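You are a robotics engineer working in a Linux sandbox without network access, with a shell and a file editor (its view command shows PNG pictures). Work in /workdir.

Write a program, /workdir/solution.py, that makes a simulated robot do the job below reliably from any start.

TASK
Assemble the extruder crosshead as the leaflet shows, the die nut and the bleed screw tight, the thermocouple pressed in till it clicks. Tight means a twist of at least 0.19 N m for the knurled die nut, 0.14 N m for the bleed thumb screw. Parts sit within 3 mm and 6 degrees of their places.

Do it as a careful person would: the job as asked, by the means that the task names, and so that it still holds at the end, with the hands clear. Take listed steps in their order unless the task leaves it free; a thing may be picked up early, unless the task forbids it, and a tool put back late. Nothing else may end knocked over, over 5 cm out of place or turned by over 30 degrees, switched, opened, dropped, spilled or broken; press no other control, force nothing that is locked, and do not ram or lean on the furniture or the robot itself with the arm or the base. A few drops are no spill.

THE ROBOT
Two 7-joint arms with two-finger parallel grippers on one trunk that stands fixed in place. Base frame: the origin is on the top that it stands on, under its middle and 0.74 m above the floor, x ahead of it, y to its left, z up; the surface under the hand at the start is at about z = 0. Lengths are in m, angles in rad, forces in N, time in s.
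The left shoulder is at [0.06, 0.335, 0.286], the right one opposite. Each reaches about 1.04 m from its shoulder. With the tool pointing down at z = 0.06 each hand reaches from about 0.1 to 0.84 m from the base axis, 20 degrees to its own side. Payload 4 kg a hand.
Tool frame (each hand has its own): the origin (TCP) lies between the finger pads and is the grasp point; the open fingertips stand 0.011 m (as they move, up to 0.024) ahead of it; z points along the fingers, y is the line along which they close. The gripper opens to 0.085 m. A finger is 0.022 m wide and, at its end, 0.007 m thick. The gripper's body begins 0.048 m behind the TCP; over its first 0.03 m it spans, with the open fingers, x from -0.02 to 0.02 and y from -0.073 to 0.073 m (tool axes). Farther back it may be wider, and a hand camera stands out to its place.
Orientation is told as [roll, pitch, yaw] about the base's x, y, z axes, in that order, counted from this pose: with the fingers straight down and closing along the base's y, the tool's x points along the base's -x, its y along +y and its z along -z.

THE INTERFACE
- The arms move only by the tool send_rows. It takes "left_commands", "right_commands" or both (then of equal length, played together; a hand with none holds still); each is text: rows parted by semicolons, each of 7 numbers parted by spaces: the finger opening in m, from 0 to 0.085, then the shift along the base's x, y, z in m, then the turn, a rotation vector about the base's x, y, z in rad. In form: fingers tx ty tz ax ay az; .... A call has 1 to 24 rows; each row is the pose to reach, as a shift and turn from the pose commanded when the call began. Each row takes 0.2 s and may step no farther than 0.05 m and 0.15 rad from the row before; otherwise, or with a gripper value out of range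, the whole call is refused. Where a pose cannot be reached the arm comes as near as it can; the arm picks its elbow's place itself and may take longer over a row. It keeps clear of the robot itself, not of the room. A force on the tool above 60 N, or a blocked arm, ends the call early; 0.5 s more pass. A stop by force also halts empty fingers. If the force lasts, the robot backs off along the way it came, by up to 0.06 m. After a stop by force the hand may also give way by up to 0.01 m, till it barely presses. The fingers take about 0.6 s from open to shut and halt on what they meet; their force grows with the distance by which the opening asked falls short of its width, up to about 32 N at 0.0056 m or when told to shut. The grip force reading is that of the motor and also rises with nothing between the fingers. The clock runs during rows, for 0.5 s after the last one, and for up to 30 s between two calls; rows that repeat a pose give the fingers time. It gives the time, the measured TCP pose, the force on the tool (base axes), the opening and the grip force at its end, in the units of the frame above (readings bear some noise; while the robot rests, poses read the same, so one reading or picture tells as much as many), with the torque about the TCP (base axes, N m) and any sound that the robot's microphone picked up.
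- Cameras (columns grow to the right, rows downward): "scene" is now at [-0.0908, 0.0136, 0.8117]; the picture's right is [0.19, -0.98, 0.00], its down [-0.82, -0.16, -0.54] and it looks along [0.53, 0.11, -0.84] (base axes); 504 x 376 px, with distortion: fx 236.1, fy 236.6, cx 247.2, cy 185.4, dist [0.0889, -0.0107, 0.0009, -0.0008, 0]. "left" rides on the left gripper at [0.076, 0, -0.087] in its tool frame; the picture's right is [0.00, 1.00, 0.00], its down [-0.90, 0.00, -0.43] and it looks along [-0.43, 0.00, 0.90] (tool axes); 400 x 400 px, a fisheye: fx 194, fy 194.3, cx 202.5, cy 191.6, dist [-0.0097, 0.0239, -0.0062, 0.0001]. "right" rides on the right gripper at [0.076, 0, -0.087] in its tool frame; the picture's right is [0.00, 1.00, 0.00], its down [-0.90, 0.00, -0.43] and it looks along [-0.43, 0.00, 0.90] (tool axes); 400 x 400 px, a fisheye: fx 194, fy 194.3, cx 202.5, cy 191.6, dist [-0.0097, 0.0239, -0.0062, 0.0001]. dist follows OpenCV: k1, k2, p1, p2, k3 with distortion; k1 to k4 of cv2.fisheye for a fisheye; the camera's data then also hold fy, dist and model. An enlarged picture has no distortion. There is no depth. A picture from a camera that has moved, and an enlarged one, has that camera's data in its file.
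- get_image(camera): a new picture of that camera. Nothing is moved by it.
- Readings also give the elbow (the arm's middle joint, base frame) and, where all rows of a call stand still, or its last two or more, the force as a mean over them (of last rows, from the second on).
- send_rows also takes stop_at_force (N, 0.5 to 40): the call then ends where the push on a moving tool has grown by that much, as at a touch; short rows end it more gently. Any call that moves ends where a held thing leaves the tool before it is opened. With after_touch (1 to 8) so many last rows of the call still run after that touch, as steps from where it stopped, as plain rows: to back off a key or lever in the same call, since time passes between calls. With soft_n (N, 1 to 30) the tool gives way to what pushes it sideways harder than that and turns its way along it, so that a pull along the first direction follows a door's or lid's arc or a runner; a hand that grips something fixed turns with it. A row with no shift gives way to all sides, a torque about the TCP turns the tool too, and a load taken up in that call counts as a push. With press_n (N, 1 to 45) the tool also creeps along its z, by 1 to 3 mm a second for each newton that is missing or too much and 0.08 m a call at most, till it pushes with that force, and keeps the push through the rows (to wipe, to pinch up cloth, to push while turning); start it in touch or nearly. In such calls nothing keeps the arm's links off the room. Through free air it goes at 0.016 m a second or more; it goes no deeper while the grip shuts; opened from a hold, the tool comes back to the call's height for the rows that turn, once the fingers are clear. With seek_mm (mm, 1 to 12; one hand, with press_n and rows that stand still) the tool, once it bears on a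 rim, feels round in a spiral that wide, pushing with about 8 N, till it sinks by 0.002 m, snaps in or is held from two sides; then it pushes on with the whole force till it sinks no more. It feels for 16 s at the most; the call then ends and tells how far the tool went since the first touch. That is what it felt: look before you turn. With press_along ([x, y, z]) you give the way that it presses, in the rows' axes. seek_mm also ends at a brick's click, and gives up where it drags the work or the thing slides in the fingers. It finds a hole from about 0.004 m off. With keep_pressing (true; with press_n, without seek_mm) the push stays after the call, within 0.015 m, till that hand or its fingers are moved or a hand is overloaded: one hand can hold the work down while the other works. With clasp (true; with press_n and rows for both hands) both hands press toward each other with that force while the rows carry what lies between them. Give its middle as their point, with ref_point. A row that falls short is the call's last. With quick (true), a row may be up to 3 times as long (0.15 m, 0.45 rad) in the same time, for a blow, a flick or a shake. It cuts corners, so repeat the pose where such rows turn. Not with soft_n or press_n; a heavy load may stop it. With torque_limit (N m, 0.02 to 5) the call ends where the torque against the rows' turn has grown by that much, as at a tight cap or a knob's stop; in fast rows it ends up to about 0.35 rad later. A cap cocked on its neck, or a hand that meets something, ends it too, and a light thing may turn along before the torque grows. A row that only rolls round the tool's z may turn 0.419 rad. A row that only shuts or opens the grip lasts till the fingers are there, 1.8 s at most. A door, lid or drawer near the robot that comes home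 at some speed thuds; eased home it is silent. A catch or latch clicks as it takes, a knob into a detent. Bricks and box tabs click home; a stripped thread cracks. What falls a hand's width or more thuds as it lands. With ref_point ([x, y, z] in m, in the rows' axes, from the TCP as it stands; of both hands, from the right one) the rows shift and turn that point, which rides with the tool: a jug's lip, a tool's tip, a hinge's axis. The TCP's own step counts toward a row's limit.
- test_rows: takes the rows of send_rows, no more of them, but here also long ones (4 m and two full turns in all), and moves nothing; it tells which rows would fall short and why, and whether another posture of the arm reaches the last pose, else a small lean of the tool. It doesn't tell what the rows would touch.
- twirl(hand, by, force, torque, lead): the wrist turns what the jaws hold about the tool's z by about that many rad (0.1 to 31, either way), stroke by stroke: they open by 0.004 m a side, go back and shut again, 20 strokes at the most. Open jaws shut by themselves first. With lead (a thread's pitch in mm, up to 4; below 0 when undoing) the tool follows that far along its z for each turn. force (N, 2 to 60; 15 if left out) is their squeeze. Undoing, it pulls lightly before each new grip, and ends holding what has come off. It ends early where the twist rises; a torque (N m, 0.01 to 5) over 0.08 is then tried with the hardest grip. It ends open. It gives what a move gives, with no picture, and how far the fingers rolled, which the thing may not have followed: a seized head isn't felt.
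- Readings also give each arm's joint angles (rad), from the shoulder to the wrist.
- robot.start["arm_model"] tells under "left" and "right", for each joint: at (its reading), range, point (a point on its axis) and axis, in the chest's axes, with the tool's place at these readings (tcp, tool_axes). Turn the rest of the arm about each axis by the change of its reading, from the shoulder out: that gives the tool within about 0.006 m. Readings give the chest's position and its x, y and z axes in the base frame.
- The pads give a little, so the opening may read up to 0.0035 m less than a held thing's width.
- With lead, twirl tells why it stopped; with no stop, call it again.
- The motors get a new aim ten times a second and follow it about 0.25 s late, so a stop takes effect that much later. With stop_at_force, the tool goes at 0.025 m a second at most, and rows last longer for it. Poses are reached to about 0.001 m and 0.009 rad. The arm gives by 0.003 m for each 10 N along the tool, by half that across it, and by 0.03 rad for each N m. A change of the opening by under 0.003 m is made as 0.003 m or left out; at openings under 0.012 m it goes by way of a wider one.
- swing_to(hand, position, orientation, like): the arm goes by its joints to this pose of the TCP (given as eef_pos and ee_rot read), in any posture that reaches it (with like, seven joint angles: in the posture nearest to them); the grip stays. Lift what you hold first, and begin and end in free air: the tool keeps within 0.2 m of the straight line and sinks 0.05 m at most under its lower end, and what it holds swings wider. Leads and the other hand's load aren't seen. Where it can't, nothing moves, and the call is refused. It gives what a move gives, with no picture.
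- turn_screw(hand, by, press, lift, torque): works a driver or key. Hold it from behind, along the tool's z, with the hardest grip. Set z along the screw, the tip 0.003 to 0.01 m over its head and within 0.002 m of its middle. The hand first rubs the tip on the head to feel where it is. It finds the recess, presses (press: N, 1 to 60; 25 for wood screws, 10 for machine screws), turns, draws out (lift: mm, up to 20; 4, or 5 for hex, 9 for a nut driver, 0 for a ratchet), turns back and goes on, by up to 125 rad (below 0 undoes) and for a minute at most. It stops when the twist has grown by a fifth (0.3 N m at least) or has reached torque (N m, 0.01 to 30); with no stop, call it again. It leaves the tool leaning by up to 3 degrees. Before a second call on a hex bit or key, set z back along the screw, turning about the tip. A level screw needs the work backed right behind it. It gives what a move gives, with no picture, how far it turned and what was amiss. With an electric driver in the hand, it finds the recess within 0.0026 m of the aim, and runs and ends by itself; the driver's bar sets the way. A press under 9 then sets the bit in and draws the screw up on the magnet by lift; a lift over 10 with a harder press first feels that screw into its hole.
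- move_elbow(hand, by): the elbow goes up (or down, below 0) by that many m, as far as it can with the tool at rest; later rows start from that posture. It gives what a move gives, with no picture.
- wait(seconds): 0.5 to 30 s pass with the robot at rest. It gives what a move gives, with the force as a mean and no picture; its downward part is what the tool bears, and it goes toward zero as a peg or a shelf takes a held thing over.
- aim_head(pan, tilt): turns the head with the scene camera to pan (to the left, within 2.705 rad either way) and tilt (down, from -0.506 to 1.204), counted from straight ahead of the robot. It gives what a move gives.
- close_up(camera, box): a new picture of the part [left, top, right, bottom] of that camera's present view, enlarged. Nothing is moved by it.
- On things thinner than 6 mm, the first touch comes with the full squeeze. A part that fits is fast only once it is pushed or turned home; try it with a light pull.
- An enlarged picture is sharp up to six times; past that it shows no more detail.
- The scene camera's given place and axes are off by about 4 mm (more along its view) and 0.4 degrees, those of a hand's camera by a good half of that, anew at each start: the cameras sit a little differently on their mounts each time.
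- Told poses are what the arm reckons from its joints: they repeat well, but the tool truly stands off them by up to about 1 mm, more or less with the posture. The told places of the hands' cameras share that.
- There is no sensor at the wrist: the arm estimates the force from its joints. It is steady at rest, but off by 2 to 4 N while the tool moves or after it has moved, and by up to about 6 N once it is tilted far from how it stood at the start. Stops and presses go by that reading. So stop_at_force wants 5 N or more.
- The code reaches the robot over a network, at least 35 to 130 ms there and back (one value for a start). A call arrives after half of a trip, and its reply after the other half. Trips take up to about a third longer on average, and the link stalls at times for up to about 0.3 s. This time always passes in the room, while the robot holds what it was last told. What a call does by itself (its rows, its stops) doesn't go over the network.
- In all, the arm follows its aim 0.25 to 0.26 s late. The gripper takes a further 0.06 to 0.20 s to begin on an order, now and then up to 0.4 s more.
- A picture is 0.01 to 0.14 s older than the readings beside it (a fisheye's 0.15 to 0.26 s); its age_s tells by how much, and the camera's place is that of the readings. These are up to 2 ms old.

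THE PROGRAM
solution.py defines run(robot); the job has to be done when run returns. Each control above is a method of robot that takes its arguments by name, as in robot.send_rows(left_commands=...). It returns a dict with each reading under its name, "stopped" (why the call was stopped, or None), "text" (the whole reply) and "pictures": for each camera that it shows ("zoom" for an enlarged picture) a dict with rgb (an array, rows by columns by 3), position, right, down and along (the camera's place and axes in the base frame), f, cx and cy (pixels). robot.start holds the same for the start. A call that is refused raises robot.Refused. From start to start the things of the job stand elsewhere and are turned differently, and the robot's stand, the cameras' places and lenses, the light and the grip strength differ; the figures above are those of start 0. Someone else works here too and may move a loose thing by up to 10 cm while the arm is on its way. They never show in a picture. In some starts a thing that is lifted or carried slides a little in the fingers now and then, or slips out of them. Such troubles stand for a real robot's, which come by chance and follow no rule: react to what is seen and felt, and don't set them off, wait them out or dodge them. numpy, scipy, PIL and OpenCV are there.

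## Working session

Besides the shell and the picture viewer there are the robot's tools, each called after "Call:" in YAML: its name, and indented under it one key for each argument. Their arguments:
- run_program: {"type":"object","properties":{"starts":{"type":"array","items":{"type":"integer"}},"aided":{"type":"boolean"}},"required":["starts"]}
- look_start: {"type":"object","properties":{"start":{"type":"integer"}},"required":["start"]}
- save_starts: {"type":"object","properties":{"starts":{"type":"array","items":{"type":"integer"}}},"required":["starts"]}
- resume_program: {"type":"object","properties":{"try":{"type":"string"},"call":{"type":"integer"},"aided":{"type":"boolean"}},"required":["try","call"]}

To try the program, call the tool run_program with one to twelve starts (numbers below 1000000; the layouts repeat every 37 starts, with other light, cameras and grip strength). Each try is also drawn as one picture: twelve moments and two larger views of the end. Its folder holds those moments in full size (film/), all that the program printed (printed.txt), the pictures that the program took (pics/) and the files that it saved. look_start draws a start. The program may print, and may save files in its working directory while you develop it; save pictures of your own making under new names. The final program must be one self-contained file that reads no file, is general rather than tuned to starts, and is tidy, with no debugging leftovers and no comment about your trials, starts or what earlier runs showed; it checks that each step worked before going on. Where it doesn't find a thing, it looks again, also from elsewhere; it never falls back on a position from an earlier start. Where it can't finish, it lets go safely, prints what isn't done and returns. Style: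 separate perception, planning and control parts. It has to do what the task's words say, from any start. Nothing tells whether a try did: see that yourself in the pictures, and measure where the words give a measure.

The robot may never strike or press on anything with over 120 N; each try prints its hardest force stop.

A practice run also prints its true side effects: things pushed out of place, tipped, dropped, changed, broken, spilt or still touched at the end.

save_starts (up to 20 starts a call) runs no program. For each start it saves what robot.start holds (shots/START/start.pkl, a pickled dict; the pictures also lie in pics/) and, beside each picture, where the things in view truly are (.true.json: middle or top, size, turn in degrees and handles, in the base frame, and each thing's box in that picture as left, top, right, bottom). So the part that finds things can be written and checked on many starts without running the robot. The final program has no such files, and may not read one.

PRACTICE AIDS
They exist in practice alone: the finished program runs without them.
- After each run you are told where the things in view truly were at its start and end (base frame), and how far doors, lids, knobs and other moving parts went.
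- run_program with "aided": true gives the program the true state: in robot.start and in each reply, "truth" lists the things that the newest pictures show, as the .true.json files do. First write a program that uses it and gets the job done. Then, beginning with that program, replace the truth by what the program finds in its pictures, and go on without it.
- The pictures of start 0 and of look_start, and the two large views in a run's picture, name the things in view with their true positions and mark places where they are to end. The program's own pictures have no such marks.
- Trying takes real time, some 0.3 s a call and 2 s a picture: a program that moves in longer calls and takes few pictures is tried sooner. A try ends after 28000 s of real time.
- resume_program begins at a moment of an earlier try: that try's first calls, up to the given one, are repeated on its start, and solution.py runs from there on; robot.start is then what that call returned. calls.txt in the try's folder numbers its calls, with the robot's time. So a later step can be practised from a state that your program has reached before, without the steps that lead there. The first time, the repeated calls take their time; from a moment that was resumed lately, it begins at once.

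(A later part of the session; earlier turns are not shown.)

```bash
cd /workdir && cat src/p2_view.py src/p3_match.py
```

```text
# ======================================================================================
# Perception: pictures and edge fitting
# ======================================================================================

def tint(rgb):
    """Brightness, redness and blueness, as logarithms, so that a change of light only shifts them."""
    r, g, b = np.moveaxis(np.log(rgb + 10), -1, 0)
    return np.stack([(r + g + b) / 3, r - g, b - g], -1)


class View:
    """One picture, with its camera's lens and place (`mount` corrects the told place) and the
    robot's bodies as they stood."""

    def __init__(self, picture, mount=np.eye(4), robot=()):
        self.rgb, self.robot = np.asarray(picture["rgb"]), robot
        self.told = frame(picture["position"], np.c_[picture["right"], picture["down"], picture["along"]])
        self.told[:3, :3] = Rotation.from_matrix(self.told[:3, :3]).as_matrix()
        self.focal = np.array([picture["f"], picture.get("fy", picture["f"])])
        self.centre = np.array([picture["cx"], picture["cy"]])
        self.model, self.dist = picture.get("model"), picture.get("dist")
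        self.size = np.array(self.rgb.shape[1::-1])
        self.smooth = cv2.GaussianBlur(self.rgb.astype(np.float32), (0, 0), 0.8)
        self.pose = self.told @ mount

    @cached_property
    def mat(self):
        """The tint of the green bench mat in this picture, which stands for its light."""
        tints = tint(self.smooth[::4, ::4]).reshape(-1, 3)
        green = tints[(tints[:, 1] < -0.04) & (tints[:, 2] < -0.06) & (tints[:, 1:].sum(1) < -0.17)]
        return np.median(green, axis=0) if len(green) > 100 else np.array([4.6, -0.15, -0.19])

    @property
    def eye(self):
        return self.pose[:3, 3]

    def project(self, points, pose=None):
        """Pixels of base-frame points; those outside the lens's field land far off the picture."""
        seen = local(self.pose if pose is None else pose, points)
        aside = np.maximum(np.hypot(seen[..., 0], seen[..., 1]), 1e-12)
        angle = np.arctan2(aside, seen[..., 2])
        if self.model == "fisheye":
            out = angle * np.polyval([*self.dist[::-1], 1], angle ** 2)
        else:
            out = np.tan(np.minimum(angle, 1.3))
            if self.model == "radial":
                out = out * (1 + self.dist[0] * out ** 2 + self.dist[1] * out ** 4)
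        out = np.where(angle < (1.08 if self.model else 1.3), out, 10)
        return seen[..., :2] * (out / aside)[..., None] * self.focal + self.centre

    def shows(self, pixels, border=2):
        return ((pixels >= border) & (pixels <= self.size - 1 - border)).all(-1)

    def pixel_size(self, point):
        return np.linalg.norm(point - self.eye) / self.focal[0]

    def rays(self, step):
        """A grid of sight lines over an enlarged picture, so many pixels apart."""
        pixels = np.stack(np.meshgrid(*(np.arange(2, size - 2, step) for size in self.size)), -1)
        return unit(np.dstack([(pixels - self.centre) / self.focal, np.ones(pixels.shape[:2])]) @ self.pose[:3, :3].T)


def sample(image, pixels):
    """Values of an image at a two-dimensional array of pixel places."""
    return cv2.remap(image, pixels.astype(np.float32), None, cv2.INTER_LINEAR, borderMode=cv2.BORDER_REPLICATE)


class Outline:
    """The edges of a body that one view can see, and the picture's contrast across them."""

    def __init__(self, view, body, screens, reach):
        grain = view.pixel_size(body.pose[:3, 3])
        points, directions = body.shape.edges(local(body.pose, view.eye), max(4 * grain, 0.8 * MM))
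        self.reach = max(2.5, reach / grain)
        world = placed(body.pose, points)
        keep = np.flatnonzero(view.shows(view.project(world), 4))
        for screen in (body, *view.robot, *screens):
            keep = keep[~screen.hides(world[keep], view.eye)]
        self.view, self.body, self.points, self.grain = view, body, points[keep], grain
        self.pixels = view.project(world[keep])
        along = unit(view.project(placed(body.pose, self.points + 1e-4 * directions[keep])) - self.pixels)
        self.normals = along[:, ::-1] * (1, -1)
        self.steps = np.arange(-np.ceil(self.reach) - 2, np.ceil(self.reach) + 2.1, 0.5)
        self.contrast = np.zeros((len(keep), len(self.steps)))
        if len(keep):
            across = self.pixels[:, None] + self.steps[:, None] * self.normals[:, None]
            colours = np.sqrt(sum(sample(view.smooth, across + k * along[:, None]) for k in (-1.5, 0, 1.5)) / 3 + 8)
            self.contrast[:, 1:-1] = np.linalg.norm(colours[:, 2:] - colours[:, :-2], axis=2)

    def matches(self):
        """For each point, the offset in pixels to the likeliest edge, and a weight for it."""
        before, here, after = self.contrast[:, :-2], self.contrast[:, 1:-1], self.contrast[:, 2:]
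        steps, rows = self.steps[1:-1], np.arange(len(here))
        peak = (here >= before) & (here > after) & (np.abs(steps) <= self.reach)
        strength = peak * here ** 2 / (here ** 2 + 0.35 ** 2)
        best = (strength * np.exp(-(steps / self.reach) ** 2)).argmax(1)
        a, b, c = before[rows, best], here[rows, best], after[rows, best]
        return steps[best] + 0.25 * (c - a) / np.maximum(2 * b - a - c, 1e-6), strength[rows, best]

    def agreement(self, poses, blur):
        """For each of many nearby poses of the body, how well its edges lie on those of the picture."""
        colours = np.sqrt(self.view.smooth + 8)
        gx, gy = (cv2.Sobel(colours, cv2.CV_32F, dx, 1 - dx) / 8 for dx in (1, 0))
        slopes = np.dstack([dot(gx, gx), 2 * dot(gx, gy), dot(gy, gy)])
        slopes = cv2.GaussianBlur(slopes / (slopes[..., :1] + slopes[..., 2:] + 0.3 ** 2), (0, 0), blur / self.grain)
        few = slice(None, None, len(self.points) // 300 + 1)
        nx, ny = self.normals[few].T
        found = sample(slopes, self.view.project(placed(poses, self.points[few])))
        return dot(found, np.c_[nx * nx, nx * ny, ny * ny]).mean(1)

    def found(self):
        """Whether each point lies on an edge of the picture."""
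        offsets, weights = self.matches()
        return (np.abs(offsets) < max(1.3, 0.3 * MM / self.grain)) & (weights > 0.2)


def fit_edges(arrange, spread, screens=(), reaches=(2, 1.5, 1, 0.5, 0.3), start=0.0):
    """Least-squares fit of models to the edges in pictures, within `reaches` (mm) that narrow.

    `arrange(x)` gives a list of (view, camera pose, body) for the unknowns x, which are expected
    within `spread` of zero. Returns x and the share of the edges that were found."""
    spread = np.asarray(spread, float)
    x = np.zeros(len(spread)) + start

    def outlines(reach):
        for view, pose, _ in arrange(x):
            view.pose = pose
        return [Outline(view, body, screens, reach) for view, _, body in arrange(x)]

    def across(lines, x):
        return np.concatenate([((view.project(placed(body.pose, line.points), pose) - line.pixels)
                                * line.normals).sum(1) for line, (view, pose, body) in zip(lines, arrange(x))])

    for reach in reaches:
        lines = outlines(reach * MM)
        offsets, weights = map(np.concatenate, zip(*(line.matches() for line in lines)))
        scale = np.concatenate([np.full(len(line.points), max(0.5, line.reach / 4)) for line in lines])
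        slopes = np.stack([across(lines, x + 0.01 * step) for step in np.diag(spread)], 1) / 0.01
        change = np.zeros(len(x))
        for _ in range(6):
            trust = 0.1 * weights / (scale ** 2 + (offsets - slopes @ change) ** 2) / (
                1 + ((offsets - slopes @ change) / (3 * scale)) ** 2)
            weighed = slopes.T * trust
            change = np.linalg.solve(weighed @ slopes + np.eye(len(x)), weighed @ offsets - x / spread)
        x = x + change * spread
    found = np.concatenate([line.found() for line in outlines(0)])
    return x, found.sum() / max(len(found), 12)


def fit_body(view, body, screens, spread, reaches=(2, 1.5, 1, 0.5, 0.3), about=None):
    """A body moved onto its edges in one view, and the share of them that was found. The spread is
    that of its shift along and turn about the axes of `about`: by default upright at its middle."""
    about = frame(body.middle) if about is None else about

    def arrange(x):
        return [(view, view.pose, body.moved(nudged(about, x) @ inverse(about) @ body.pose))]

    x, support = fit_edges(arrange, spread, screens, reaches)
    return arrange(x)[0][2], support


# ======================================================================================
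# Perception: finding shapes by their colours
# ======================================================================================

# Each material's tint against the mat's, as means and then spreads: first where the surface
# mirrors the bench, then where it mirrors the room above.
TINTS = {
    "steel": ((-0.33, 0.02, 0.02, 0.18, 0.06, 0.05), (0.58, 0.17, 0.15, 0.2, 0.03, 0.03)),
    "gunmetal": ((-0.57, 0.03, 0.05, 0.17, 0.04, 0.04), (0.48, 0.17, 0.16, 0.18, 0.03, 0.03)),
    "black": ((-1.29, -0.01, 0.05, 0.35, 0.06, 0.07), (-0.44, 0.11, 0.18, 0.24, 0.03, 0.05)),
    "hole": ((-1.21, 0.13, 0.11, 0.59, 0.06, 0.06), (-0.35, 0.18, 0.17, 0.69, 0.06, 0.1)),
    "ceramic": ((0.33, 0.17, 0.07, 0.2, 0.03, 0.03), (0.64, 0.19, 0.09, 0.15, 0.03, 0.03)),
    "brass": ((-0.58, 0.2, -0.34, 0.25, 0.08, 0.19), (0.29, 0.33, -0.41, 0.26, 0.07, 0.13)),
    "red": ((-0.41, 1.1, 0.02, 0.2, 0.25, 0.04), (0.04, 0.9, 0.08, 0.15, 0.23, 0.04)),
    "yellow": ((0.13, 0.34, -0.3, 0.15, 0.03, 0.07), (0.3, 0.33, -0.58, 0.15, 0.05, 0.19)),
    "copper": ((0.3, 0.46, -0.17, 0.35, 0.17, 0.11), (0.3, 0.46, -0.17, 0.35, 0.17, 0.11)),
    "blue": ((-0.8, -0.23, 0.35, 0.15, 0.09, 0.08), (-0.0, -0.21, 0.43, 0.33, 0.06, 0.03)),
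    "cream": ((-0.02, 0.18, 0.03, 0.43, 0.04, 0.03), (0.72, 0.2, 0.07, 0.15, 0.03, 0.03)),
    "paper": ((0.47, 0.2, 0.1, 0.3, 0.03, 0.03), (0.46, 0.2, 0.1, 0.24, 0.03, 0.03)),
    "wall": ((0.12, 0.12, 0.15, 0.25, 0.03, 0.03), (0.12, 0.12, 0.15, 0.25, 0.03, 0.03))}
MAT_SPREADS = ((0.13, 0.022, 0.022), (0.3, 0.035, 0.035))


def likelihood(tints, mean, spread):
    return (1 + (((tints - mean) / spread) ** 2).sum(-1) / 6) ** -4.5 / (14 * np.prod(spread))


def widened(mask, cells=1):
    return cv2.dilate(np.uint8(mask), np.ones((2 * cells + 1, 2 * cells + 1))) > 0


class Patch:
    """A grid of sight lines toward points, with the odds that each shows a material and not what is
    known to be there: the mat or one of the screens."""

    def __init__(self, view, points, screens):
        pixels, ranges = view.project(points), np.linalg.norm(points - view.eye, axis=2)
        self.view, self.rays, self.known = view, unit(points - view.eye), {}
        self.tints = tint(sample(view.smooth, pixels)) - view.mat
        self.plain = (0.8 * likelihood(self.tints, 0, MAT_SPREADS[0])
                      + 0.2 * likelihood(self.tints, (-0.25, 0, 0), MAT_SPREADS[1]) + 0.1)
        self.open, self.backed = view.shows(pixels), np.zeros(ranges.shape, bool)
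        for body in (*view.robot, *screens):
            depths, looks = looks_of(body, view.eye, self.rays)
            if body.shape.printed or body in view.robot:
                self.open &= ~widened(looks >= 0, 2)
                continue
            self.open &= depths > ranges - 15 * MM
            for material in np.unique(looks[looks >= 0] // 2):
                near = widened(looks // 2 == material)
                self.plain[near] += self.likelihood(2 * material, near) + self.likelihood(2 * material + 1, near)
                self.backed |= near

    def likelihood(self, look, where=Ellipsis):
        numbers = TINTS[MATERIALS[look // 2]][look % 2]
        return likelihood(self.tints[where], numbers[:3], numbers[3:])

    def odds(self, look):
        """Log odds for one look; a screen may hide what is sought, so it speaks less against it."""
        if look not in self.known:
            ratio = np.clip(self.likelihood(look) / self.plain, np.where(self.backed, 0.3, 0.08), 12)
            self.known[look] = np.float32(np.log(ratio) * self.open)
        return self.known[look]


def looks_of(body, eye, rays):
    """The range at which each of a grid of sight lines meets the body, and what it shows there: twice
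    the material's number, plus one where the surface mirrors what is above; below zero for a miss."""
    flat, toward = rays.reshape(-1, 3), body.middle - eye
    ranges, looks = np.full(len(flat), np.inf), np.full(len(flat), -1)
    near = np.flatnonzero(toward @ toward - (flat @ toward) ** 2 < body.shape.radius ** 2)
    if len(near):
        ranges[near], normals, materials = body.hit(eye, flat[near])
        looks[near] = 2 * materials + (flat[near, 2] > 2 * dot(flat[near], normals) * normals[:, 2])
    return ranges.reshape(rays.shape[:2]), looks.reshape(rays.shape[:2])


def square(view, centre, grain, half):
    """A square grid of points round a centre, facing the view's eye."""
    axes, steps = axes_along(centre - view.eye), np.arange(-half, half + 1) * grain
    return centre + steps[None, :, None] * axes[:, 0] + steps[:, None, None] * axes[:, 1]


@dataclass
class Match:
    body: Body
    score: float        # the odds summed over its silhouette, in mm²
    quality: float      # their mean over the part of the silhouette that is in sight
    in_sight: float     # that part's share


def slide_to_fit(view, guesses, screens, grain, slack):
    """Slides each of several bodies, all near one sight line, level to where its colours fit best.
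    Returns the matches, the best first."""
    centre, play = np.mean([body.middle for body in guesses], axis=0), int(slack / grain)
    distance, sight = np.linalg.norm(centre - view.eye), unit(centre - view.eye)
    towards = [body.middle - view.eye for body in guesses]
    halves = [int((1.05 * body.shape.radius + np.linalg.norm(np.cross(toward, sight))) * distance / (toward @ sight)
                  / grain) + 1 for body, toward in zip(guesses, towards)]
    mid = max(halves) + play
    points = square(view, centre, grain, mid)
    patch, matches = Patch(view, points, screens), []
    for body, toward, half in zip(guesses, towards, halves):
        window, wide = slice(mid - half, mid + half + 1), slice(mid - half - play, mid + half + play + 1)
        looks = looks_of(body, view.eye, patch.rays[window, window])[1]
        scores = sum(cv2.matchTemplate(patch.odds(look)[wide, wide], np.float32(looks == look), cv2.TM_CCORR)
                     for look in np.unique(looks[looks >= 0]))
        row, column = np.unravel_index(scores.argmax(), scores.shape)
        ray = toward + (points[mid - play + row, mid - play + column] - centre) * (toward @ sight) / distance
        seen = patch.open[wide, wide][row:row + len(looks), column:column + len(looks)][looks >= 0]
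        matches.append(Match(body.moved(shifted(body.pose, ray * toward[2] / ray[2] - toward)),
                             scores.max() * (grain / MM) ** 2, scores.max() / max(seen.sum(), 1), seen.mean()))
    return sorted(matches, key=lambda match: -match.score)


def spun(body, angles):
    """Copies of a body turned about the upright through its middle."""
    return [body.moved(turned(body.pose, turn(EZ, angle), body.middle)) for angle in angles]


def ground(xs, ys, z):
    """A level grid of points."""
    return np.stack([*np.meshgrid(xs, ys), np.full((len(ys), len(xs)), z)], -1)


def settle(view, body, screens, degrees, grain, slack):
    """The best match of a body that is turned by up to so many degrees from where it is thought to be."""
    angles = np.radians(np.linspace(-degrees, degrees, 9 if degrees else 1))
    return slide_to_fit(view, spun(body, angles), screens, grain, slack)[0]


def find_crosshead(view):
    """The crosshead, roughly, from a wide view: steel on a blue plate with the rack beside it."""
    points = ground(np.arange(0, 0.9, 0.005), np.arange(-0.6, 0.6, 0.005), 0.02)
    patch = Patch(view, points, [])
    blue, steel = (cv2.blur(np.maximum(patch.odds(2 * MATERIALS.index(name) + 1), 0), (31, 31))
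                   for name in ("blue", "steel"))
    promise, best = np.minimum(blue, steel), (0, None)
    for _ in range(3):
        seed = points[np.unravel_index(promise.argmax(), promise.shape)] * (1, 1, 0)
        promise[np.linalg.norm(points - seed, axis=2) < 0.18] = 0
        guesses = spun(Body(CROSSHEAD, frame(seed)), np.radians(range(0, 360, 12)))
        for match in slide_to_fit(view, guesses, [], 6 * MM, 0.1)[:4]:
            rack = settle(view, Body(RACK, match.body.pose @ RACK_PLACE), [], 0, 6 * MM, 0.04)
            if match.quality > 0.4 and match.score + max(rack.score, 0) > best[0]:
                best = match.score + max(rack.score, 0), match.body
    return best[1] and settle(view, best[1], [], 10, 3 * MM, 0.03).body


def find_leaflet(view, near, screens):
    """The match of the leaflet, which stands within a hand's breadth or two of a given pose."""
    rough = settle(view, Body(LEAFLET, near), screens, 28, 10 * MM, 0.2).body
    return settle(view, settle(view, rough, screens, 7, 6 * MM, 0.03).body, screens, 2, 4 * MM, 0.012)


def hypotheses(eye, ray):
    """Every kind of part in every rest on the bench, with its middle on a sight line."""
    for kind in KINDS:
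        for rest in kind.rests():
            part = Part(kind.shape, rest, kind)
            part = part.moved(shifted(rest, eye + ray * (part.middle[2] - eye[2]) / ray[2] - part.middle))
            upright = abs(part.axis[2]) > 0.99
            yield from spun(part, np.radians(range(0, (1 if kind.round else 180) if upright else 360, 30)))


def refined(view, part, screens, degrees=16, slack=5 * MM):
    """The best match of a part near where it is thought to be, as finely as the view allows."""
    grain = max(view.pixel_size(part.middle), part.shape.radius / 30)
    return settle(view, part, screens, 0 if part.kind.round and abs(part.axis[2]) > 0.99 else degrees, grain, slack)


def identify(view, ray, screens):
    """The matches of the parts that best explain what lies on a sight line, the best first."""
    best = {}
    for match in slide_to_fit(view, list(hypotheses(view.eye, ray)), screens, 2 * MM, 0.03):
        best.setdefault((match.body.kind, round(match.body.axis[2], 2)), match)
    matches = [match for match in best.values() if match.score > 30]
    return sorted((refined(view, match.body, screens) for match in matches[:6] if match.score > matches[0].score / 2),
                  key=lambda match: -match.score)
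```

```bash
cd /workdir && cat src/p1_shapes.py src/p1c_robot.py; cat dev/logx.py dev/rp.py dev/build.sh
```

```text
# ======================================================================================
# Models: solids
# ======================================================================================

MATERIALS = ("steel", "gunmetal", "black", "hole", "ceramic", "brass", "red", "yellow", "copper",
             "blue", "cream", "paper", "wall")


class Block:
    """A box, given by its x, y and z ranges in mm."""

    def __init__(self, x, y, z, material="black", pose=np.eye(4)):
        ranges = np.array([x, y, z], float) * MM
        self.pose = pose @ frame(ranges.mean(1))
        self.half = np.abs(ranges[:, 1] - ranges[:, 0]) / 2
        self.radius = np.linalg.norm(self.half)
        self.material = MATERIALS.index(material)

    def distance(self, points):
        x, y, z = (np.abs(points) - self.half).T
        outside = np.sqrt(np.maximum(x, 0) ** 2 + np.maximum(y, 0) ** 2 + np.maximum(z, 0) ** 2)
        return outside + np.minimum(np.maximum(np.maximum(x, y), z), 0)

    def hit(self, origins, rays):
        """Range, normal and material where each ray first meets the solid (range inf if it misses)."""
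        step = 1 / np.where(np.abs(rays) < 1e-12, 1e-12, rays)
        enter = -origins * step - self.half * np.abs(step)
        near, far = enter.max(1), (enter + 2 * self.half * np.abs(step)).min(1)
        normals = -np.sign(rays) * (enter == near[:, None])
        ranges = np.where((near <= far) & (far > 0), np.maximum(near, 0), np.inf)
        return ranges, normals, np.full(len(rays), self.material)

    def edges(self, eye, spacing):
        """Points on the edges and the edges' directions there."""
        points, directions = [], []
        for along in range(3):
            count = int(2 * self.half[along] / spacing)
            run = (np.arange(count) + 0.5) * 2 / max(count, 1) - 1
            for corner in ((-1, -1), (-1, 1), (1, -1), (1, 1)):
                points.append(np.roll(np.c_[run, np.tile(corner, (count, 1))], along, 1) * self.half)
                directions.append(np.tile(np.eye(3)[along], (count, 1)))
        return np.vstack(points), np.vstack(directions)

    def skin(self, spacing):
        """Points spread over the surface."""
        steps = [np.linspace(-1, 1, int(np.ceil(2 * h / spacing)) + 1) for h in self.half]
        grid = np.stack(np.meshgrid(*steps), -1).reshape(-1, 3)
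        return grid[np.abs(grid).max(1) == 1] * self.half


class Lathed:
    """A solid of revolution about z. Its outline is a list of (r, z) in mm, running outward along
    the underside, up and back in; a material's name in the list holds for the faces after it."""

    def __init__(self, outline, pose=np.eye(4)):
        corners, materials, material = [], [], "black"
        for item in outline:
            if isinstance(item, str):
                material = item
            else:
                corners.append(item)
                materials.append(MATERIALS.index(material))
        corners = np.array(corners, float) * MM
        middle = (corners[:, 1].min() + corners[:, 1].max()) / 2
        self.pose = pose @ frame((0, 0, middle))
        self.corners = corners - (0, middle)
        self.materials = np.array(materials[1:])
        self.runs = np.diff(self.corners, axis=0)
        self.normals = unit(self.runs)[:, ::-1] * (1, -1)
        self.offsets = (self.normals * self.corners[:-1]).sum(1)
        self.radius, self.half = np.linalg.norm(self.corners, axis=1).max(), self.corners.max(0)[[0, 0, 1]]

    def distance(self, points):
        r, z = np.hypot(points[:, 0], points[:, 1]), points[:, 2]
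        (r0, z0), (dr, dz) = self.corners[:-1].T[..., None], self.runs.T[..., None]
        share = np.clip(((r - r0) * dr + (z - z0) * dz) / (dr * dr + dz * dz), 0, 1)
        gap = np.sqrt(((r - r0 - share * dr) ** 2 + (z - z0 - share * dz) ** 2).min(0))
        crossed = ((z0 > z) != (z0 + dz > z)) & (r < r0 + (z - z0) * dr / np.where(dz == 0, 1, dz))
        return np.where(crossed.sum(0) % 2, -gap, gap)

    def hit(self, origins, rays):
        (a, b), (r0, z0), (dr, dz) = self.normals.T, self.corners[:-1].T, self.runs.T
        (ox, oy, oz), (dx, dy, dh) = origins.T[..., None], rays.T[..., None]
        height = self.offsets - b * oz
        qa = a * a * (dx * dx + dy * dy) - (b * dh) ** 2
        qb = a * a * (ox * dx + oy * dy) + b * dh * height
        qc = a * a * (ox * ox + oy * oy) - height ** 2
        root = np.sqrt(np.maximum(qb * qb - qa * qc, 0))
        t = (np.stack([root, -root]) - qb) / np.where(np.abs(qa) < 1e-12, 1e-12, qa)
        r, z = np.hypot(ox + t * dx, oy + t * dy), oz + t * dh
        share = ((r - r0) * dr + (z - z0) * dz) / (dr * dr + dz * dz)
        on_face = (t > 0) & (share >= 0) & (share <= 1) & (np.abs(a * r + b * z - self.offsets) < 1e-6)
        t = np.where(on_face, t, np.inf).min(0)
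        face, ranges = t.argmin(1), t.min(1)
        outward = unit((origins + np.minimum(ranges, 10)[:, None] * rays)[:, :2])
        return ranges, np.c_[outward * a[face, None], b[face]], self.materials[face]

    def edges(self, eye, spacing):
        """Points on the rims and on the outline as seen from the eye, and their directions."""
        points, directions = [], []
        for r, z in np.unique(self.corners[self.corners[:, 0] > 0], axis=0):
            angles = np.linspace(0, 2 * np.pi, max(12, int(2 * np.pi * r / spacing)), endpoint=False)
            points.append(np.c_[r * np.cos(angles), r * np.sin(angles), np.full(len(angles), z)])
            directions.append(np.c_[-np.sin(angles), np.cos(angles), 0 * angles])
        aside, bearing = np.hypot(eye[0], eye[1]), np.arctan2(eye[1], eye[0])
        for start, run, (a, b), offset in zip(self.corners, self.runs, self.normals, self.offsets):
            count = int(np.linalg.norm(run) / spacing)
            if count and a * aside > abs(offset - b * eye[2]):
                r, z = (start + (np.arange(count)[:, None] + 0.5) / count * run).T
                for angle in bearing + np.arccos((offset - b * eye[2]) / (a * aside)) * np.array([-1, 1]):
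                    side = np.array([np.cos(angle), np.sin(angle), 0])
                    points.append(r[:, None] * side + z[:, None] * EZ)
                    directions.append(np.tile(unit(run[0] * side + run[1] * EZ), (count, 1)))
        return np.vstack(points), np.vstack(directions)

    def skin(self, spacing):
        rings = [start + share * run for start, run in zip(self.corners, self.runs)
                 for share in np.linspace(0, 1, int(np.ceil(np.linalg.norm(run) / spacing)), endpoint=False)]
        return np.array([(r * np.cos(angle), r * np.sin(angle), z) for r, z in rings
                         for angle in np.linspace(0, 2 * np.pi, max(6, int(7 * r / spacing)), endpoint=False)])


def rod(radius, bottom, top, material="black", at=(0, 0, 0), axes=np.eye(3)):
    """A plain cylinder, in mm."""
    outline = [material, (0, bottom), (radius, bottom), (radius, top), (0, top)]
    return Lathed(outline, frame(np.array(at) * MM, axes))


def spot(radius, at, material="hole", axes=np.eye(3)):
    """A round mark on a face, such as the mouth of a hole, in mm."""
    return Lathed([material, (radius, 0.02), (0, 0.02)], frame(np.array(at) * MM, axes))


class Shape:
    """A rigid union of solids. Nothing can be made out against one that is printed all over."""

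    def __init__(self, *solids, printed=False):
        self.solids, self.printed = solids, printed
        middles = np.array([solid.pose[:3, 3] for solid in solids])
        self.middle = (middles.min(0) + middles.max(0)) / 2
        self.radius = max(np.linalg.norm(m - self.middle) + solid.radius for m, solid in zip(middles, solids))

    def hit(self, origins, rays):
        origins = np.broadcast_to(origins, rays.shape)
        ranges, normals, materials = np.full(len(rays), np.inf), np.zeros_like(rays), np.full(len(rays), -1)
        for solid in self.solids:
            toward = solid.pose[:3, 3] - origins
            near = np.flatnonzero(dot(toward, toward) - dot(toward, rays) ** 2 < solid.radius ** 2)
            if len(near):
                t, normal, material = solid.hit(local(solid.pose, origins[near]), rays[near] @ solid.pose[:3, :3])
                first = t < ranges[near]
                near = near[first]
                ranges[near], materials[near] = t[first], material[first]
                normals[near] = normal[first] @ solid.pose[:3, :3].T
        return ranges, normals, materials

    def edges(self, eye, spacing):
        found = [(solid.pose, *solid.edges(local(solid.pose, eye), spacing)) for solid in self.solids]
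        return (np.vstack([placed(pose, points) for pose, points, _ in found]),
                np.vstack([directions @ pose[:3, :3].T for pose, _, directions in found]))

    @lru_cache(maxsize=None)
    def skin(self, spacing):
        return np.vstack([placed(solid.pose, solid.skin(spacing)) for solid in self.solids])


@dataclass(eq=False)
class Body:
    """A shape somewhere in the base frame."""
    shape: Shape
    pose: np.ndarray

    @property
    def middle(self):
        return placed(self.pose, self.shape.middle)

    def moved(self, pose):
        return replace(self, pose=pose)

    def skin(self, spacing):
        return placed(self.pose, self.shape.skin(spacing))

    def hit(self, eye, rays):
        """Range, normal and material where each ray from the eye meets the body."""
        ranges, normals, materials = self.shape.hit(local(self.pose, eye), rays @ self.pose[:3, :3])
        return ranges, normals @ self.pose[:3, :3].T, materials

    def hides(self, points, eye):
        """Whether the body stands between each point and the eye."""
        points, eye = local(self.pose, points), local(self.pose, eye)
        rays = unit(eye - points)
        return self.shape.hit(points + 0.4 * MM * rays, rays)[0] < np.linalg.norm(eye - points, axis=1) - 0.02


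class Obstacles:
    """Bodies, each grown by a margin, set up for asking how far many points are from all of them."""

    def __init__(self, bodies, margins=0.0):
        self.solids = [(solid, body.pose @ solid.pose, margin)
                       for body, margin in zip(bodies, np.broadcast_to(margins, len(bodies)))
                       for solid in body.shape.solids if solid.half.min() > 0.1 * MM]
        self.middles = np.array([pose[:3, 3] for _, pose, _ in self.solids])
        self.halves = np.array([np.abs(pose[:3, :3]) @ solid.half + margin for solid, pose, margin in self.solids])

    def distance(self, points, within):
        """Signed distances, capped at `within`."""
        flat = points.reshape(-1, 3)
        columns, gaps = np.ascontiguousarray(flat.T), np.full(len(flat), float(within))
        lows, highs = self.middles - self.halves - within, self.middles + self.halves + within
        around = (lows < columns.max(1, initial=-np.inf)) & (highs > columns.min(1, initial=np.inf))
        for k in np.flatnonzero(around.all(1)):
            near = np.flatnonzero((columns[2] < highs[k, 2]) & (columns[1] > lows[k, 1]) & (columns[1] < highs[k, 1])
                                  & (columns[2] > lows[k, 2]) & (columns[0] > lows[k, 0]) & (columns[0] < highs[k, 0]))
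            if len(near):
                solid, pose, margin = self.solids[k]
                gaps[near] = np.minimum(gaps[near], solid.distance(local(pose, flat[near])) - margin)
        return gaps.reshape(points.shape[:-1])


# ======================================================================================
# Models: the robot (sizes in mm)
# ======================================================================================

FINGERS_DOWN = np.diag([-1.0, 1.0, -1.0])
HAND_CAMERA = frame((0.076, 0, -0.087), np.c_[EY, (-0.902, 0, -0.432), (-0.432, 0, 0.902)])
PAD_LENGTH, PAD_WIDTH, WIDEST = 37.5 * MM, 22 * MM, 85 * MM

TRUNK = Body(Shape(
    rod(50, 0, 42),
    Block((-45, 40), (-34, 34), (42, 90)),
    Block((-45, 72), (-33, 33), (88, 104)),
    Block((-30, 16), (-22, 22), (0, 640), pose=frame((0, 0, 0.1), turn(EY, -0.19)))), np.eye(4))


def tip_reach(width):
    """How far the fingertips stand ahead of the TCP at an opening."""
    return np.sqrt((57 * MM) ** 2 - (width / 2 - 5.2 * MM) ** 2) - 32.7 * MM


@lru_cache(maxsize=None)
def hand_shape(opening_mm):
    """The gripper with its camera, in the tool frame."""
    half, tip = opening_mm / 2, tip_reach(opening_mm * MM) / MM
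    link = np.array([0, 54 - half - 16, -80 - tip + 44])
    lean = frame(np.array([0, half + 16, tip - 44]) * MM, turn(EX, np.arctan2(-link[1], link[2])))
    fingers = [solid for side in (frame(), frame(axes=turn(EZ, np.pi))) for solid in (
        Block((-11, 11), (half, half + 6.5), (tip - 37.5, tip), pose=side),
        Block((-11, 11), (half + 6.5, half + 14), (tip - 44, tip - 6), pose=side),
        Block((-18, 18), (-14, 14), (-2, np.linalg.norm(link) + 12), pose=side @ lean))]
    return Shape(*fingers, Block((-20, 20), (-42, 42), (-100, -48)), rod(38, -200, -100),
                 Block((-56, -30), (-17, 17), (-122, -84)), Block((36, 100), (-14, 14), (-120, -90)),
                 Block((0, 80), (-45, 45), (-175, -133)))


@lru_cache(maxsize=None)
def hand_points(opening_mm):
    """Points on the gripper's surface, closest together on the fingers."""
    return np.vstack([placed(solid.pose, solid.skin(8 * MM if k in (0, 1, 3, 4) else 19 * MM))
                      for k, solid in enumerate(hand_shape(opening_mm).solids)])


@lru_cache(maxsize=None)
def hand_corners(shut_mm, open_mm):
    """The foremost corners of the pads as they grip, and of the open gripper's pieces."""
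    blocks = [*hand_shape(shut_mm).solids[0:4:3], *hand_shape(open_mm).solids]
    return np.vstack([placed(block.pose, block.half * np.array([(x, y, -1 if block.pose[2, 2] < 0 else 1)
                                                                for x in (-1, 1) for y in (-1, 1)]))
                      for block in blocks if isinstance(block, Block)])


class Arm:
    """The kinematics of one arm, and its links as chains of balls."""
    # Each ball: the two points of the chain that it lies between, how far along, and its radius.
    BALLS = ([(1, 3, share, 0.058) for share in (0.15, 0.3, 0.45, 0.6, 0.75, 0.88)] + [(3, 5, 0, 0.072)]
             + [(3, 5, share, 0.05) for share in (0.2, 0.4, 0.6, 0.8)] + [(5, 7, 0, 0.06), (5, 7, 0.17, 0.05),
                                                                           (5, 7, 0.33, 0.042)])
    RADII = np.array([ball[3] for ball in BALLS])
    SWIVELS = np.radians([0, -20, 20, -40, 40, -60, 60, -80, 80])

    def __init__(self, model, chest):
        self.low, self.high = np.array(model["range"]).T
        points = np.array([*model["point"], model["tcp"]]) + chest
        axes, tool = np.array(model["axis"]), np.array(model["tool_axes"]).T
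        for j in range(6, -1, -1):
            back = turn(unit(axes[j]), -model["at"][j])
            points[j + 1:] = points[j] + (points[j + 1:] - points[j]) @ back.T
            axes[j + 1:], tool = axes[j + 1:] @ back.T, back @ tool
        self.points, self.axes, self.tool = points, np.round(axes), tool
        self.shoulder = np.array([*points[0, :2], points[1, 2]])
        self.upper, self.fore, self.hand = np.diff(points[[1, 3, 5, 7], 2])
        self.column = Body(Shape(rod(48, 0, 160), rod(64, 160, 345)), frame(self.shoulder * (1, 1, 0)))

    def forward(self, joints):
        """For each posture: the joints' places followed by the TCP's, the tool's axes, the joints' axes."""
        joints = np.atleast_2d(joints)
        rotation = np.tile(np.eye(3), (len(joints), 1, 1))
        places, axes = np.tile(self.points, (len(joints), 1, 1)), np.empty((len(joints), 7, 3))
        for j in range(7):
            axes[:, j] = rotation @ self.axes[j]
            rotation = rotation @ turn(self.axes[j], joints[:, j])
            places[:, j + 1] = places[:, j] + rotation @ (self.points[j + 1] - self.points[j])
        return places, rotation @ self.tool, axes

    def tool_pose(self, joints):
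        places, rotation, _ = self.forward(joints)
        return frame(places[0, 7], rotation[0])

    def balls(self, places):
        return np.stack([places[:, a] + share * (places[:, b] - places[:, a]) for a, b, share, _ in self.BALLS], 1)

    def bodies(self, joints, opening):
        """The whole arm as an obstacle."""
        places, rotation, _ = self.forward(joints)
        ends = (self.shoulder, places[0, 3], places[0, 5], places[0, 5] + 0.12 * rotation[0, :, 2])
        links = [rod(radius, -50, np.linalg.norm(b - a) / MM + over, at=a / MM, axes=axes_along(b - a))
                 for a, b, radius, over in zip(ends, ends[1:], (60, 56, 48), (55, 45, 0))]
        return [self.column, Body(Shape(*links), np.eye(4)),
                Body(hand_shape(round(opening / MM)), frame(places[0, 7], rotation[0]))]

    def follow(self, joints, poses, steps=5):
        """The postures that the given ones slide into to reach the poses, and whether each got there."""
        joints = np.array(np.atleast_2d(joints), float)
        for _ in range(steps):
            places, rotation, axes = self.forward(joints)
            error = np.c_[poses[..., :3, 3] - places[:, 7],
                          Rotation.from_matrix(poses[..., :3, :3] @ rotation.transpose(0, 2, 1)).as_rotvec()]
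            slopes = np.concatenate([np.cross(axes, places[:, 7:] - places[:, :7]), axes], 2)
            damped = slopes.transpose(0, 2, 1) @ slopes + 1e-5 * np.eye(6)
            step = (slopes @ np.linalg.solve(damped, error[..., None]))[..., 0]
            joints += step / np.maximum(1, np.abs(step).max(1) / 0.4)[:, None]
        return joints, (np.linalg.norm(error, axis=1) < 0.002) & self.comfortable(joints)

    def strides(self, start, end):
        """A swing cut into pieces along each of which the tool keeps near the straight line."""
        path = self.forward(np.linspace(start, end, 9))[0][:, 7]
        astray = np.linalg.norm(path - np.linspace(path[0], path[-1], 9), axis=1).max()
        if astray < 0.15 and path[:, 2].min() > path[[0, -1], 2].min() - 0.03:
            return [end]
        return self.strides(start, (start + end) / 2) + self.strides((start + end) / 2, end)

    def comfortable(self, joints):
        """Whether each posture keeps off the joints' limits and off a straight elbow."""
        return ((joints > self.low + 0.09) & (joints < self.high - 0.09)).all(-1) & (joints[..., 3] > 0.3)

    def postures(self, poses):
        """Postures that nearly reach a stack of poses, with the elbow swivelled out of its highest
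        place by various angles. Returns each one's pose number, joints and swivel."""
        number, swivel = (grid.ravel() for grid in np.meshgrid(np.arange(len(poses)), self.SWIVELS))
        span = poses[number, :3, 3] - self.hand * poses[number, :3, 2] - self.shoulder
        cosine = ((span * span).sum(1) - self.upper ** 2 - self.fore ** 2) / (2 * self.upper * self.fore)
        bend, span = np.arccos(np.clip(cosine, -1, 1)), unit(span)
        up = unit(EZ - span * span[:, 2:])
        out = np.cos(swivel)[:, None] * up + np.sin(swivel)[:, None] * np.cross(span, up)
        lift = np.arctan2(self.fore * np.sin(bend), self.upper + self.fore * cosine)[:, None]
        z, y = np.cos(lift) * span + np.sin(lift) * out, np.cross(out, span)
        upper = np.stack([np.cross(y, z), y, z], 2)
        wrist = (upper @ turn(EY, bend)).transpose(0, 2, 1) @ poses[number, :3, :3] @ self.tool.T

        def euler(m, s):
            return np.c_[np.arctan2(s * m[:, 1, 2], s * m[:, 0, 2]), s * np.arccos(np.clip(m[:, 2, 2], -1, 1)),
                         np.arctan2(s * m[:, 2, 1], -s * m[:, 2, 0])]

        joints = np.vstack([np.c_[euler(upper, s), bend, euler(wrist, t)]
                            for s in (1, -1) for t in (1, -1)]) * self.axes.sum(1)
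        keep = self.comfortable(joints)
        return np.tile(number, 4)[keep], joints[keep], np.tile(swivel, 4)[keep]


# ---- dev logging
import time, pickle, traceback, resource
np.set_printoptions(precision=4,suppress=True,linewidth=200)
if 'REPLAY' not in globals():
    LOG=open('log.txt','w'); REC=open('replies.pkl','wb')
    def log(*a,_p=print): _p(*a,file=LOG,flush=True)
else: REC=None
_call=Rig.call; NC=[0]
def _slim(r):
    r=dict(r)
    if r.get('pictures'): r['pictures']={k:{a:b for a,b in p.items() if a!='rgb'} for k,p in r['pictures'].items()}
    return r
_init=Rig.__init__
def _init2(self,robot):
    if REC: pickle.dump(('start',{},_slim(robot.start)),REC); REC.flush()
    _init(self,robot)
Rig.__init__=_init2
def _logged(self,name,**k):
    h=k.get('hand') or ('left' if 'left_commands' in k else 'right' if 'right_commands' in k else None)
    opts={a:b for a,b in k.items() if a not in('left_commands','right_commands','hand','position','orientation','like')}
    NC[0]+=1
    try: r=_call(self,name,**k)
    except self.robot.Refused as e:
        if REC: pickle.dump((name,k,str(e)),REC); REC.flush()
        NC[0]-=1; log('  #%d'%NC[0],name,h,'REFUSED',e,self.joints[h].round(2) if h else '',np.round(k.get('like',0),2)); raise
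    if REC: pickle.dump((name,k,_slim(r)),REC); REC.flush()
    if h:
        extra=np.round(self.joints[h]-k['like'],2) if 'like' in k else self.joints[h].round(2)
        log('  #%d'%NC[0],'%.1f'%r['time_s'],name,h[0],opts or '',(self.tool(h)[:3,3]*1000).round(1),'w%.1f'%(self.width(h)*1000),'F',self.force(h).round(1),'q',extra)
        known=('time_s','left_','right_','chest','head','left j','right j')
        for l in r['text'].split('\n'):
            if l.strip() and not l.startswith(known): log('      |',l[:200])
    else: log('  #%d'%NC[0],name,opts)
    return r
Rig.call=_logged
def show(p): return '%s%s t%d q%.2f'%(p.kind.name.split()[-1][:4],(p.middle*1000).round().astype(int),np.degrees(np.arccos(np.clip(p.axis[2],-1,1))),p.quality)
_update=Scene.update
def _update2(self,view):
    a=list(self.loose); t=time.process_time(); _update(self,view)
    log('    update %.1fs'%(time.process_time()-t),'-',[show(p) for p in a if p not in self.loose],'+',[show(p) for p in self.loose if p not in a])
Scene.update=_update2
_cal=calibrate
def calibrate(c,v):
    r=_cal(c,v); log('CAL',r[0].pose[:2,3],np.degrees(np.arctan2(r[0].pose[1,0],r[0].pose[0,0])).round(2),'was',c.pose[:2,3],{h:(len(v[h]),(m[:3,3]*1000).round(1),np.degrees(Rotation.from_matrix(m[:3,:3]).as_rotvec()).round(2)) for h,m in r[1].items()},r[2]); return r
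_hm=head_mount
def head_mount(v,b):
    m=_hm(v,b); log('HEAD',(m[:3,3]*1000).round(1),np.degrees(Rotation.from_matrix(m[:3,:3]).as_rotvec()).round(2)); return m
def usage(): return 'cpu %.0fs mem %dMB'%(time.process_time(),resource.getrusage(resource.RUSAGE_SELF).ru_maxrss/1024)
def pd(a,b): d=inverse(a)@b; return '%s/%s'%((d[:3,3]*1000).round(1),np.degrees(Rotation.from_matrix(d[:3,:3]).as_rotvec()).round(1))
def wrap(owner,name,post=None,pre=None):
    f=globals()[name] if owner is None else getattr(owner,name)
    def g(*a,**k):
        if pre: log(pre(*a,**k))
        t=time.process_time(); r=f(*a,**k)
        if post: log('   ',name,'%.1fs'%(time.process_time()-t),post(r,*a,**k))
        return r
    if owner is None: globals()[name]=g
    else: setattr(owner,name,g)
def gs(g): return 'pitch %.0f w%.0f lvl %.0f'%(np.degrees(np.arccos(np.clip(-g.pose[2,2],-1,1))),g.width*1000,(g.pose[2,3]+tip_reach(g.width)*g.pose[2,2])*1000)
def ls(l): return l and '%s %s lean %.0f cost %.1f to %s'%(l.hand,gs(l.grip),np.degrees(np.arccos(min(1,-l.pick.tool[2,2]))),l.cost,'seat' if l.target.enclosed else show(l.target.part))
wrap(None,'measure_held',lambda r,v,p,tool,s:'%s sup %.2f'%(pd(tool,r[0].pose@inverse(p.pose)@tool),r[1]))
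wrap(None,'measure_crosshead',lambda r,v,c,s:pd(c.pose,r.pose))
wrap(None,'measure_seated',lambda r,v,p,s,h:'%s %s sup %.2f'%(p.kind.name,pd(p.pose,r[0].pose),r[1]))
wrap(Scene,'measure',lambda r,s,v,p:'%s %s sup %.2f'%(show(r[0]),pd(p.pose,r[0].pose),r[1]))
wrap(Planner,'leg',lambda r,s,p,seat,j:'%s %s'%(show(p),ls(r)))
wrap(Handler,'lower',lambda r,s,seat:'%s %.1f'%(seat.kind.name,r*1000))
wrap(Job,'complete',pre=lambda s,seat:'===== %s #%d %s'%(seat.kind.name,NC[0],usage()))
_print=print
def print(*a): log('PRINT',*a); _print('#%d'%NC[0],*a)
_run=run
def run(robot):
    try: _run(robot)
    except Exception: log(traceback.format_exc()); _print(traceback.format_exc()[-200:])
    _print(usage())
def dump_state(job):
    sc,h=job.scene,job.handler.hold
    pickle.dump(dict(X=sc.crosshead.pose,L=sc.leaflet and sc.leaflet.pose,seen=sc.seen,mounts=job.rig.mounts,loose=[(KINDS.index(p.kind),p.pose,p.grain,p.quality) for p in sc.loose],
        fitted=[(SEATS.index(s),p.pose) for s,p in sc.fitted.items()],hold=h and (h.hand,KINDS.index(h.kind),h.grip.pose,h.grip.width)),open('state_%d.pkl'%NC[0],'wb'))
JOB=[]; _ji=Job.__init__
def _ji2(s,*a): _ji(s,*a); JOB.append(s)
Job.__init__=_ji2
_cu=Rig.close_up
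def _cu2(s,*a):
    v=_cu(s,*a)
    if REC and JOB: dump_state(JOB[0])
    return v
Rig.close_up=_cu2
"""recorded runs: Run(dir).view(n) etc."""
from pl import *
class Run:
    def __init__(s,name):
        s.d=rundir(name); f=open(s.d+'/replies.pkl','rb'); s.R=[]
        while 1:
            try: s.R.append(pickle.load(f))
            except EOFError: break
        s.calls=[r for r in s.R if isinstance(r[2],dict)]
        files=sorted(f for f in glob.glob(s.d+'/pics/*.png') if not os.path.basename(f).startswith('000')); s.files={}
        for i,(n,k,r) in enumerate(s.calls):
            if i and r.get('pictures'):
                for c in r['pictures']: s.files[i,c]=files.pop(0)
        S=s.calls[0][2]; s.arms={h:Arm(S['arm_model'][h],np.array(S['chest position'])) for h in HANDS}
    def reply(s,i):
        r=dict(s.calls[i][2]); r['pictures']={c:{**p,'rgb':np.ascontiguousarray(cv2.imread(s.files[i,c] if i else f'{s.d}/pics/000_{c}.png')[...,::-1])} for c,p in (r.get('pictures') or {}).items()}; return r
    def rig(s,i):
        class R: start=s.reply(0)
        g=Rig(R)
        for n,k,r in s.calls[1:i+1]: g.readings.update(r)
        return g
    def state(s,i):
        fs=[(int(f.split('_')[-1][:-4]),f) for f in glob.glob(s.d+'/state_*.pkl')]; st=pickle.load(open(max(f for f in fs if f[0]<=i)[1],'rb'))
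        mk=lambda k,P,g=np.inf,q=0:Part(KINDS[k].shape,P,KINDS[k],g,q)
        sc=Scene(Body(CROSSHEAD,st['X'])); sc.leaflet=st['L'] is not None and Body(LEAFLET,st['L']) or None; sc.seen=st['seen']
        sc.loose=[mk(*p) for p in st['loose']]; sc.fitted={SEATS[k]:mk(KINDS.index(SEATS[k].kind),P) for k,P in st['fitted']}; sc.mounts=st['mounts']; sc.hold=st['hold']
        return sc,Planner(s.arms,sc),s.rig(i).joints
    def view(s,i):
        k=s.calls[i][1]; g=s.rig(i)
        try: m=s.state(i)[0].mounts[k['camera']]
        except ValueError: m=np.eye(4)
        return View(list(s.reply(i)['pictures'].values())[0],m,g.bodies())
    def truth(s,i): return [truepart(t) for t in s.calls[i][2].get('truth',[]) if t['name']!='leaflet']
def sheet(ims,cols=4,size=330,out='/workdir/pics/m.png'):
    ims=[cv2.resize(i,(size,size*i.shape[0]//i.shape[1]),interpolation=cv2.INTER_AREA) for i in ims]; h=max(i.shape[0] for i in ims)
    ims=[np.pad(i,((0,h-i.shape[0]),(0,0),(0,0))) for i in ims]; ims+=[0*ims[0]]*(-len(ims)%cols)
    cv2.imwrite(out,np.vstack([np.hstack(ims[i:i+cols]) for i in range(0,len(ims),cols)]))
def label(im,t): im=np.ascontiguousarray(im); cv2.putText(im,str(t),(4,18),0,.6,(0,255,255),2); return im
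def show(p): return '%s%s t%d q%.2f'%(p.kind.name.split()[-1][:4],(p.middle*1000).round().astype(int),np.degrees(np.arccos(np.clip(p.axis[2],-1,1))),p.quality)
if __name__=='__main__':
    r=Run(sys.argv[1]); sheet([label(r.view(int(i)).rgb[...,::-1],i) for i in sys.argv[2:]],min(4,len(sys.argv)-2))
#!/bin/bash
# build.sh [dev files...] : solution.py = src + dev files
cd /workdir; cat src/p*.py > solution.py; for f in "$@"; do cat dev/$f >> solution.py; done; python3 -m py_compile solution.py && wc -l solution.py
```

```bash
cd /workdir && ls runs | tail -8; cat dev/pl.py; grep -n "PRINT\|=====" runs/012_start6/log.txt | cut -c1-150; cat runs/012_start6/printed.txt | tail -30 | cut -c1-260
```

```text
011_start3
011_start4
011_start6
011_start7
012_start3
012_start4
012_start6
012_start7
from dv import *
def setup(n,X=None):
    S,T=shot(n); arms={h:Arm(S['arm_model'][h],np.array(S['chest position'])) for h in HANDS}
    if X is None:
        g=glob.glob(f'/workdir/runs/*_start{n}/bench.pkl'); X=pickle.load(open(g[0],'rb'))[0] if g else pickle.load(open('/workdir/dev/bench0.pkl','rb'))[n][0]
    sc=Scene(Body(CROSSHEAD,X)); sc.seen[:]=True; sc.leaflet=trueleaf(T); sc.loose=[truepart(t) for t in T if t['name']!='leaflet']
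    pl=Planner(arms,sc); J={h:np.array(S[h+'_joint angles']) for h in HANDS}; J={h:pl.parked(h,J) for h in HANDS}
    return sc,pl,J
def upto(sc,k):
    for seat in SEATS[:k]:
        f=sc.found(seat.kind)
        if f: sc.loose.remove(f[0])
        sc.fitted[seat]=seat.part(sc.crosshead)
def gs(g): return 'p%.0f w%.0f tip(%.0f,%.0f) c%.2f'%(np.degrees(np.arctan2(-g.pose[0,2]-g.pose[1,2],-g.pose[2,2])),g.width*1000,*((g.pose[:3,3]+tip_reach(g.width)*g.pose[:3,2])[[0,2]]*1000),g.cost)
70:===== cartridge heater #51 cpu 20s mem 161MB
78:PRINT cartridge heater: no way was found to grip it where it lies
148:===== cartridge heater #94 cpu 75s mem 276MB
181:===== cartridge heater #113 cpu 77s mem 281MB
215:===== cartridge heater #133 cpu 82s mem 283MB
295:===== screen slide #179 cpu 99s mem 283MB
330:===== thermocouple #200 cpu 102s mem 283MB
371:PRINT thermocouple: the thermocouple is not where it was a moment ago
383:PRINT thermocouple: the thermocouple is not where it was a moment ago
394:PRINT thermocouple: the thermocouple is not where it was a moment ago
406:PRINT thermocouple: the thermocouple is not where it was a moment ago
417:PRINT thermocouple: the thermocouple is not where it was a moment ago
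478:===== bleed screw #289 cpu 116s mem 283MB
576:===== flow cartridge #345 cpu 120s mem 283MB
635:PRINT flow cartridge: the flow cartridge does not go in
682:===== guide tip #406 cpu 132s mem 365MB
716:===== die cup #427 cpu 134s mem 365MB
729:PRINT die cup: the die cup is not where it was a moment ago
745:PRINT die cup: the die cup is not where it was a moment ago
750:PRINT die cup: the die cup is no longer where it was
784:===== extrusion die #468 cpu 148s mem 371MB
817:===== thrust ring #487 cpu 155s mem 371MB
850:===== die nut #506 cpu 161s mem 371MB
#54 cartridge heater: no way was found to grip it where it lies
#230 thermocouple: the thermocouple is not where it was a moment ago
#237 thermocouple: the thermocouple is not where it was a moment ago
#243 thermocouple: the thermocouple is not where it was a moment ago
#250 thermocouple: the thermocouple is not where it was a moment ago
#256 thermocouple: the thermocouple is not where it was a moment ago
#375 flow cartridge: the flow cartridge does not go in
#435 die cup: the die cup is not where it was a moment ago
#446 die cup: the die cup is not where it was a moment ago
#448 die cup: the die cup is no longer where it was
cpu 170s mem 371MB
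```

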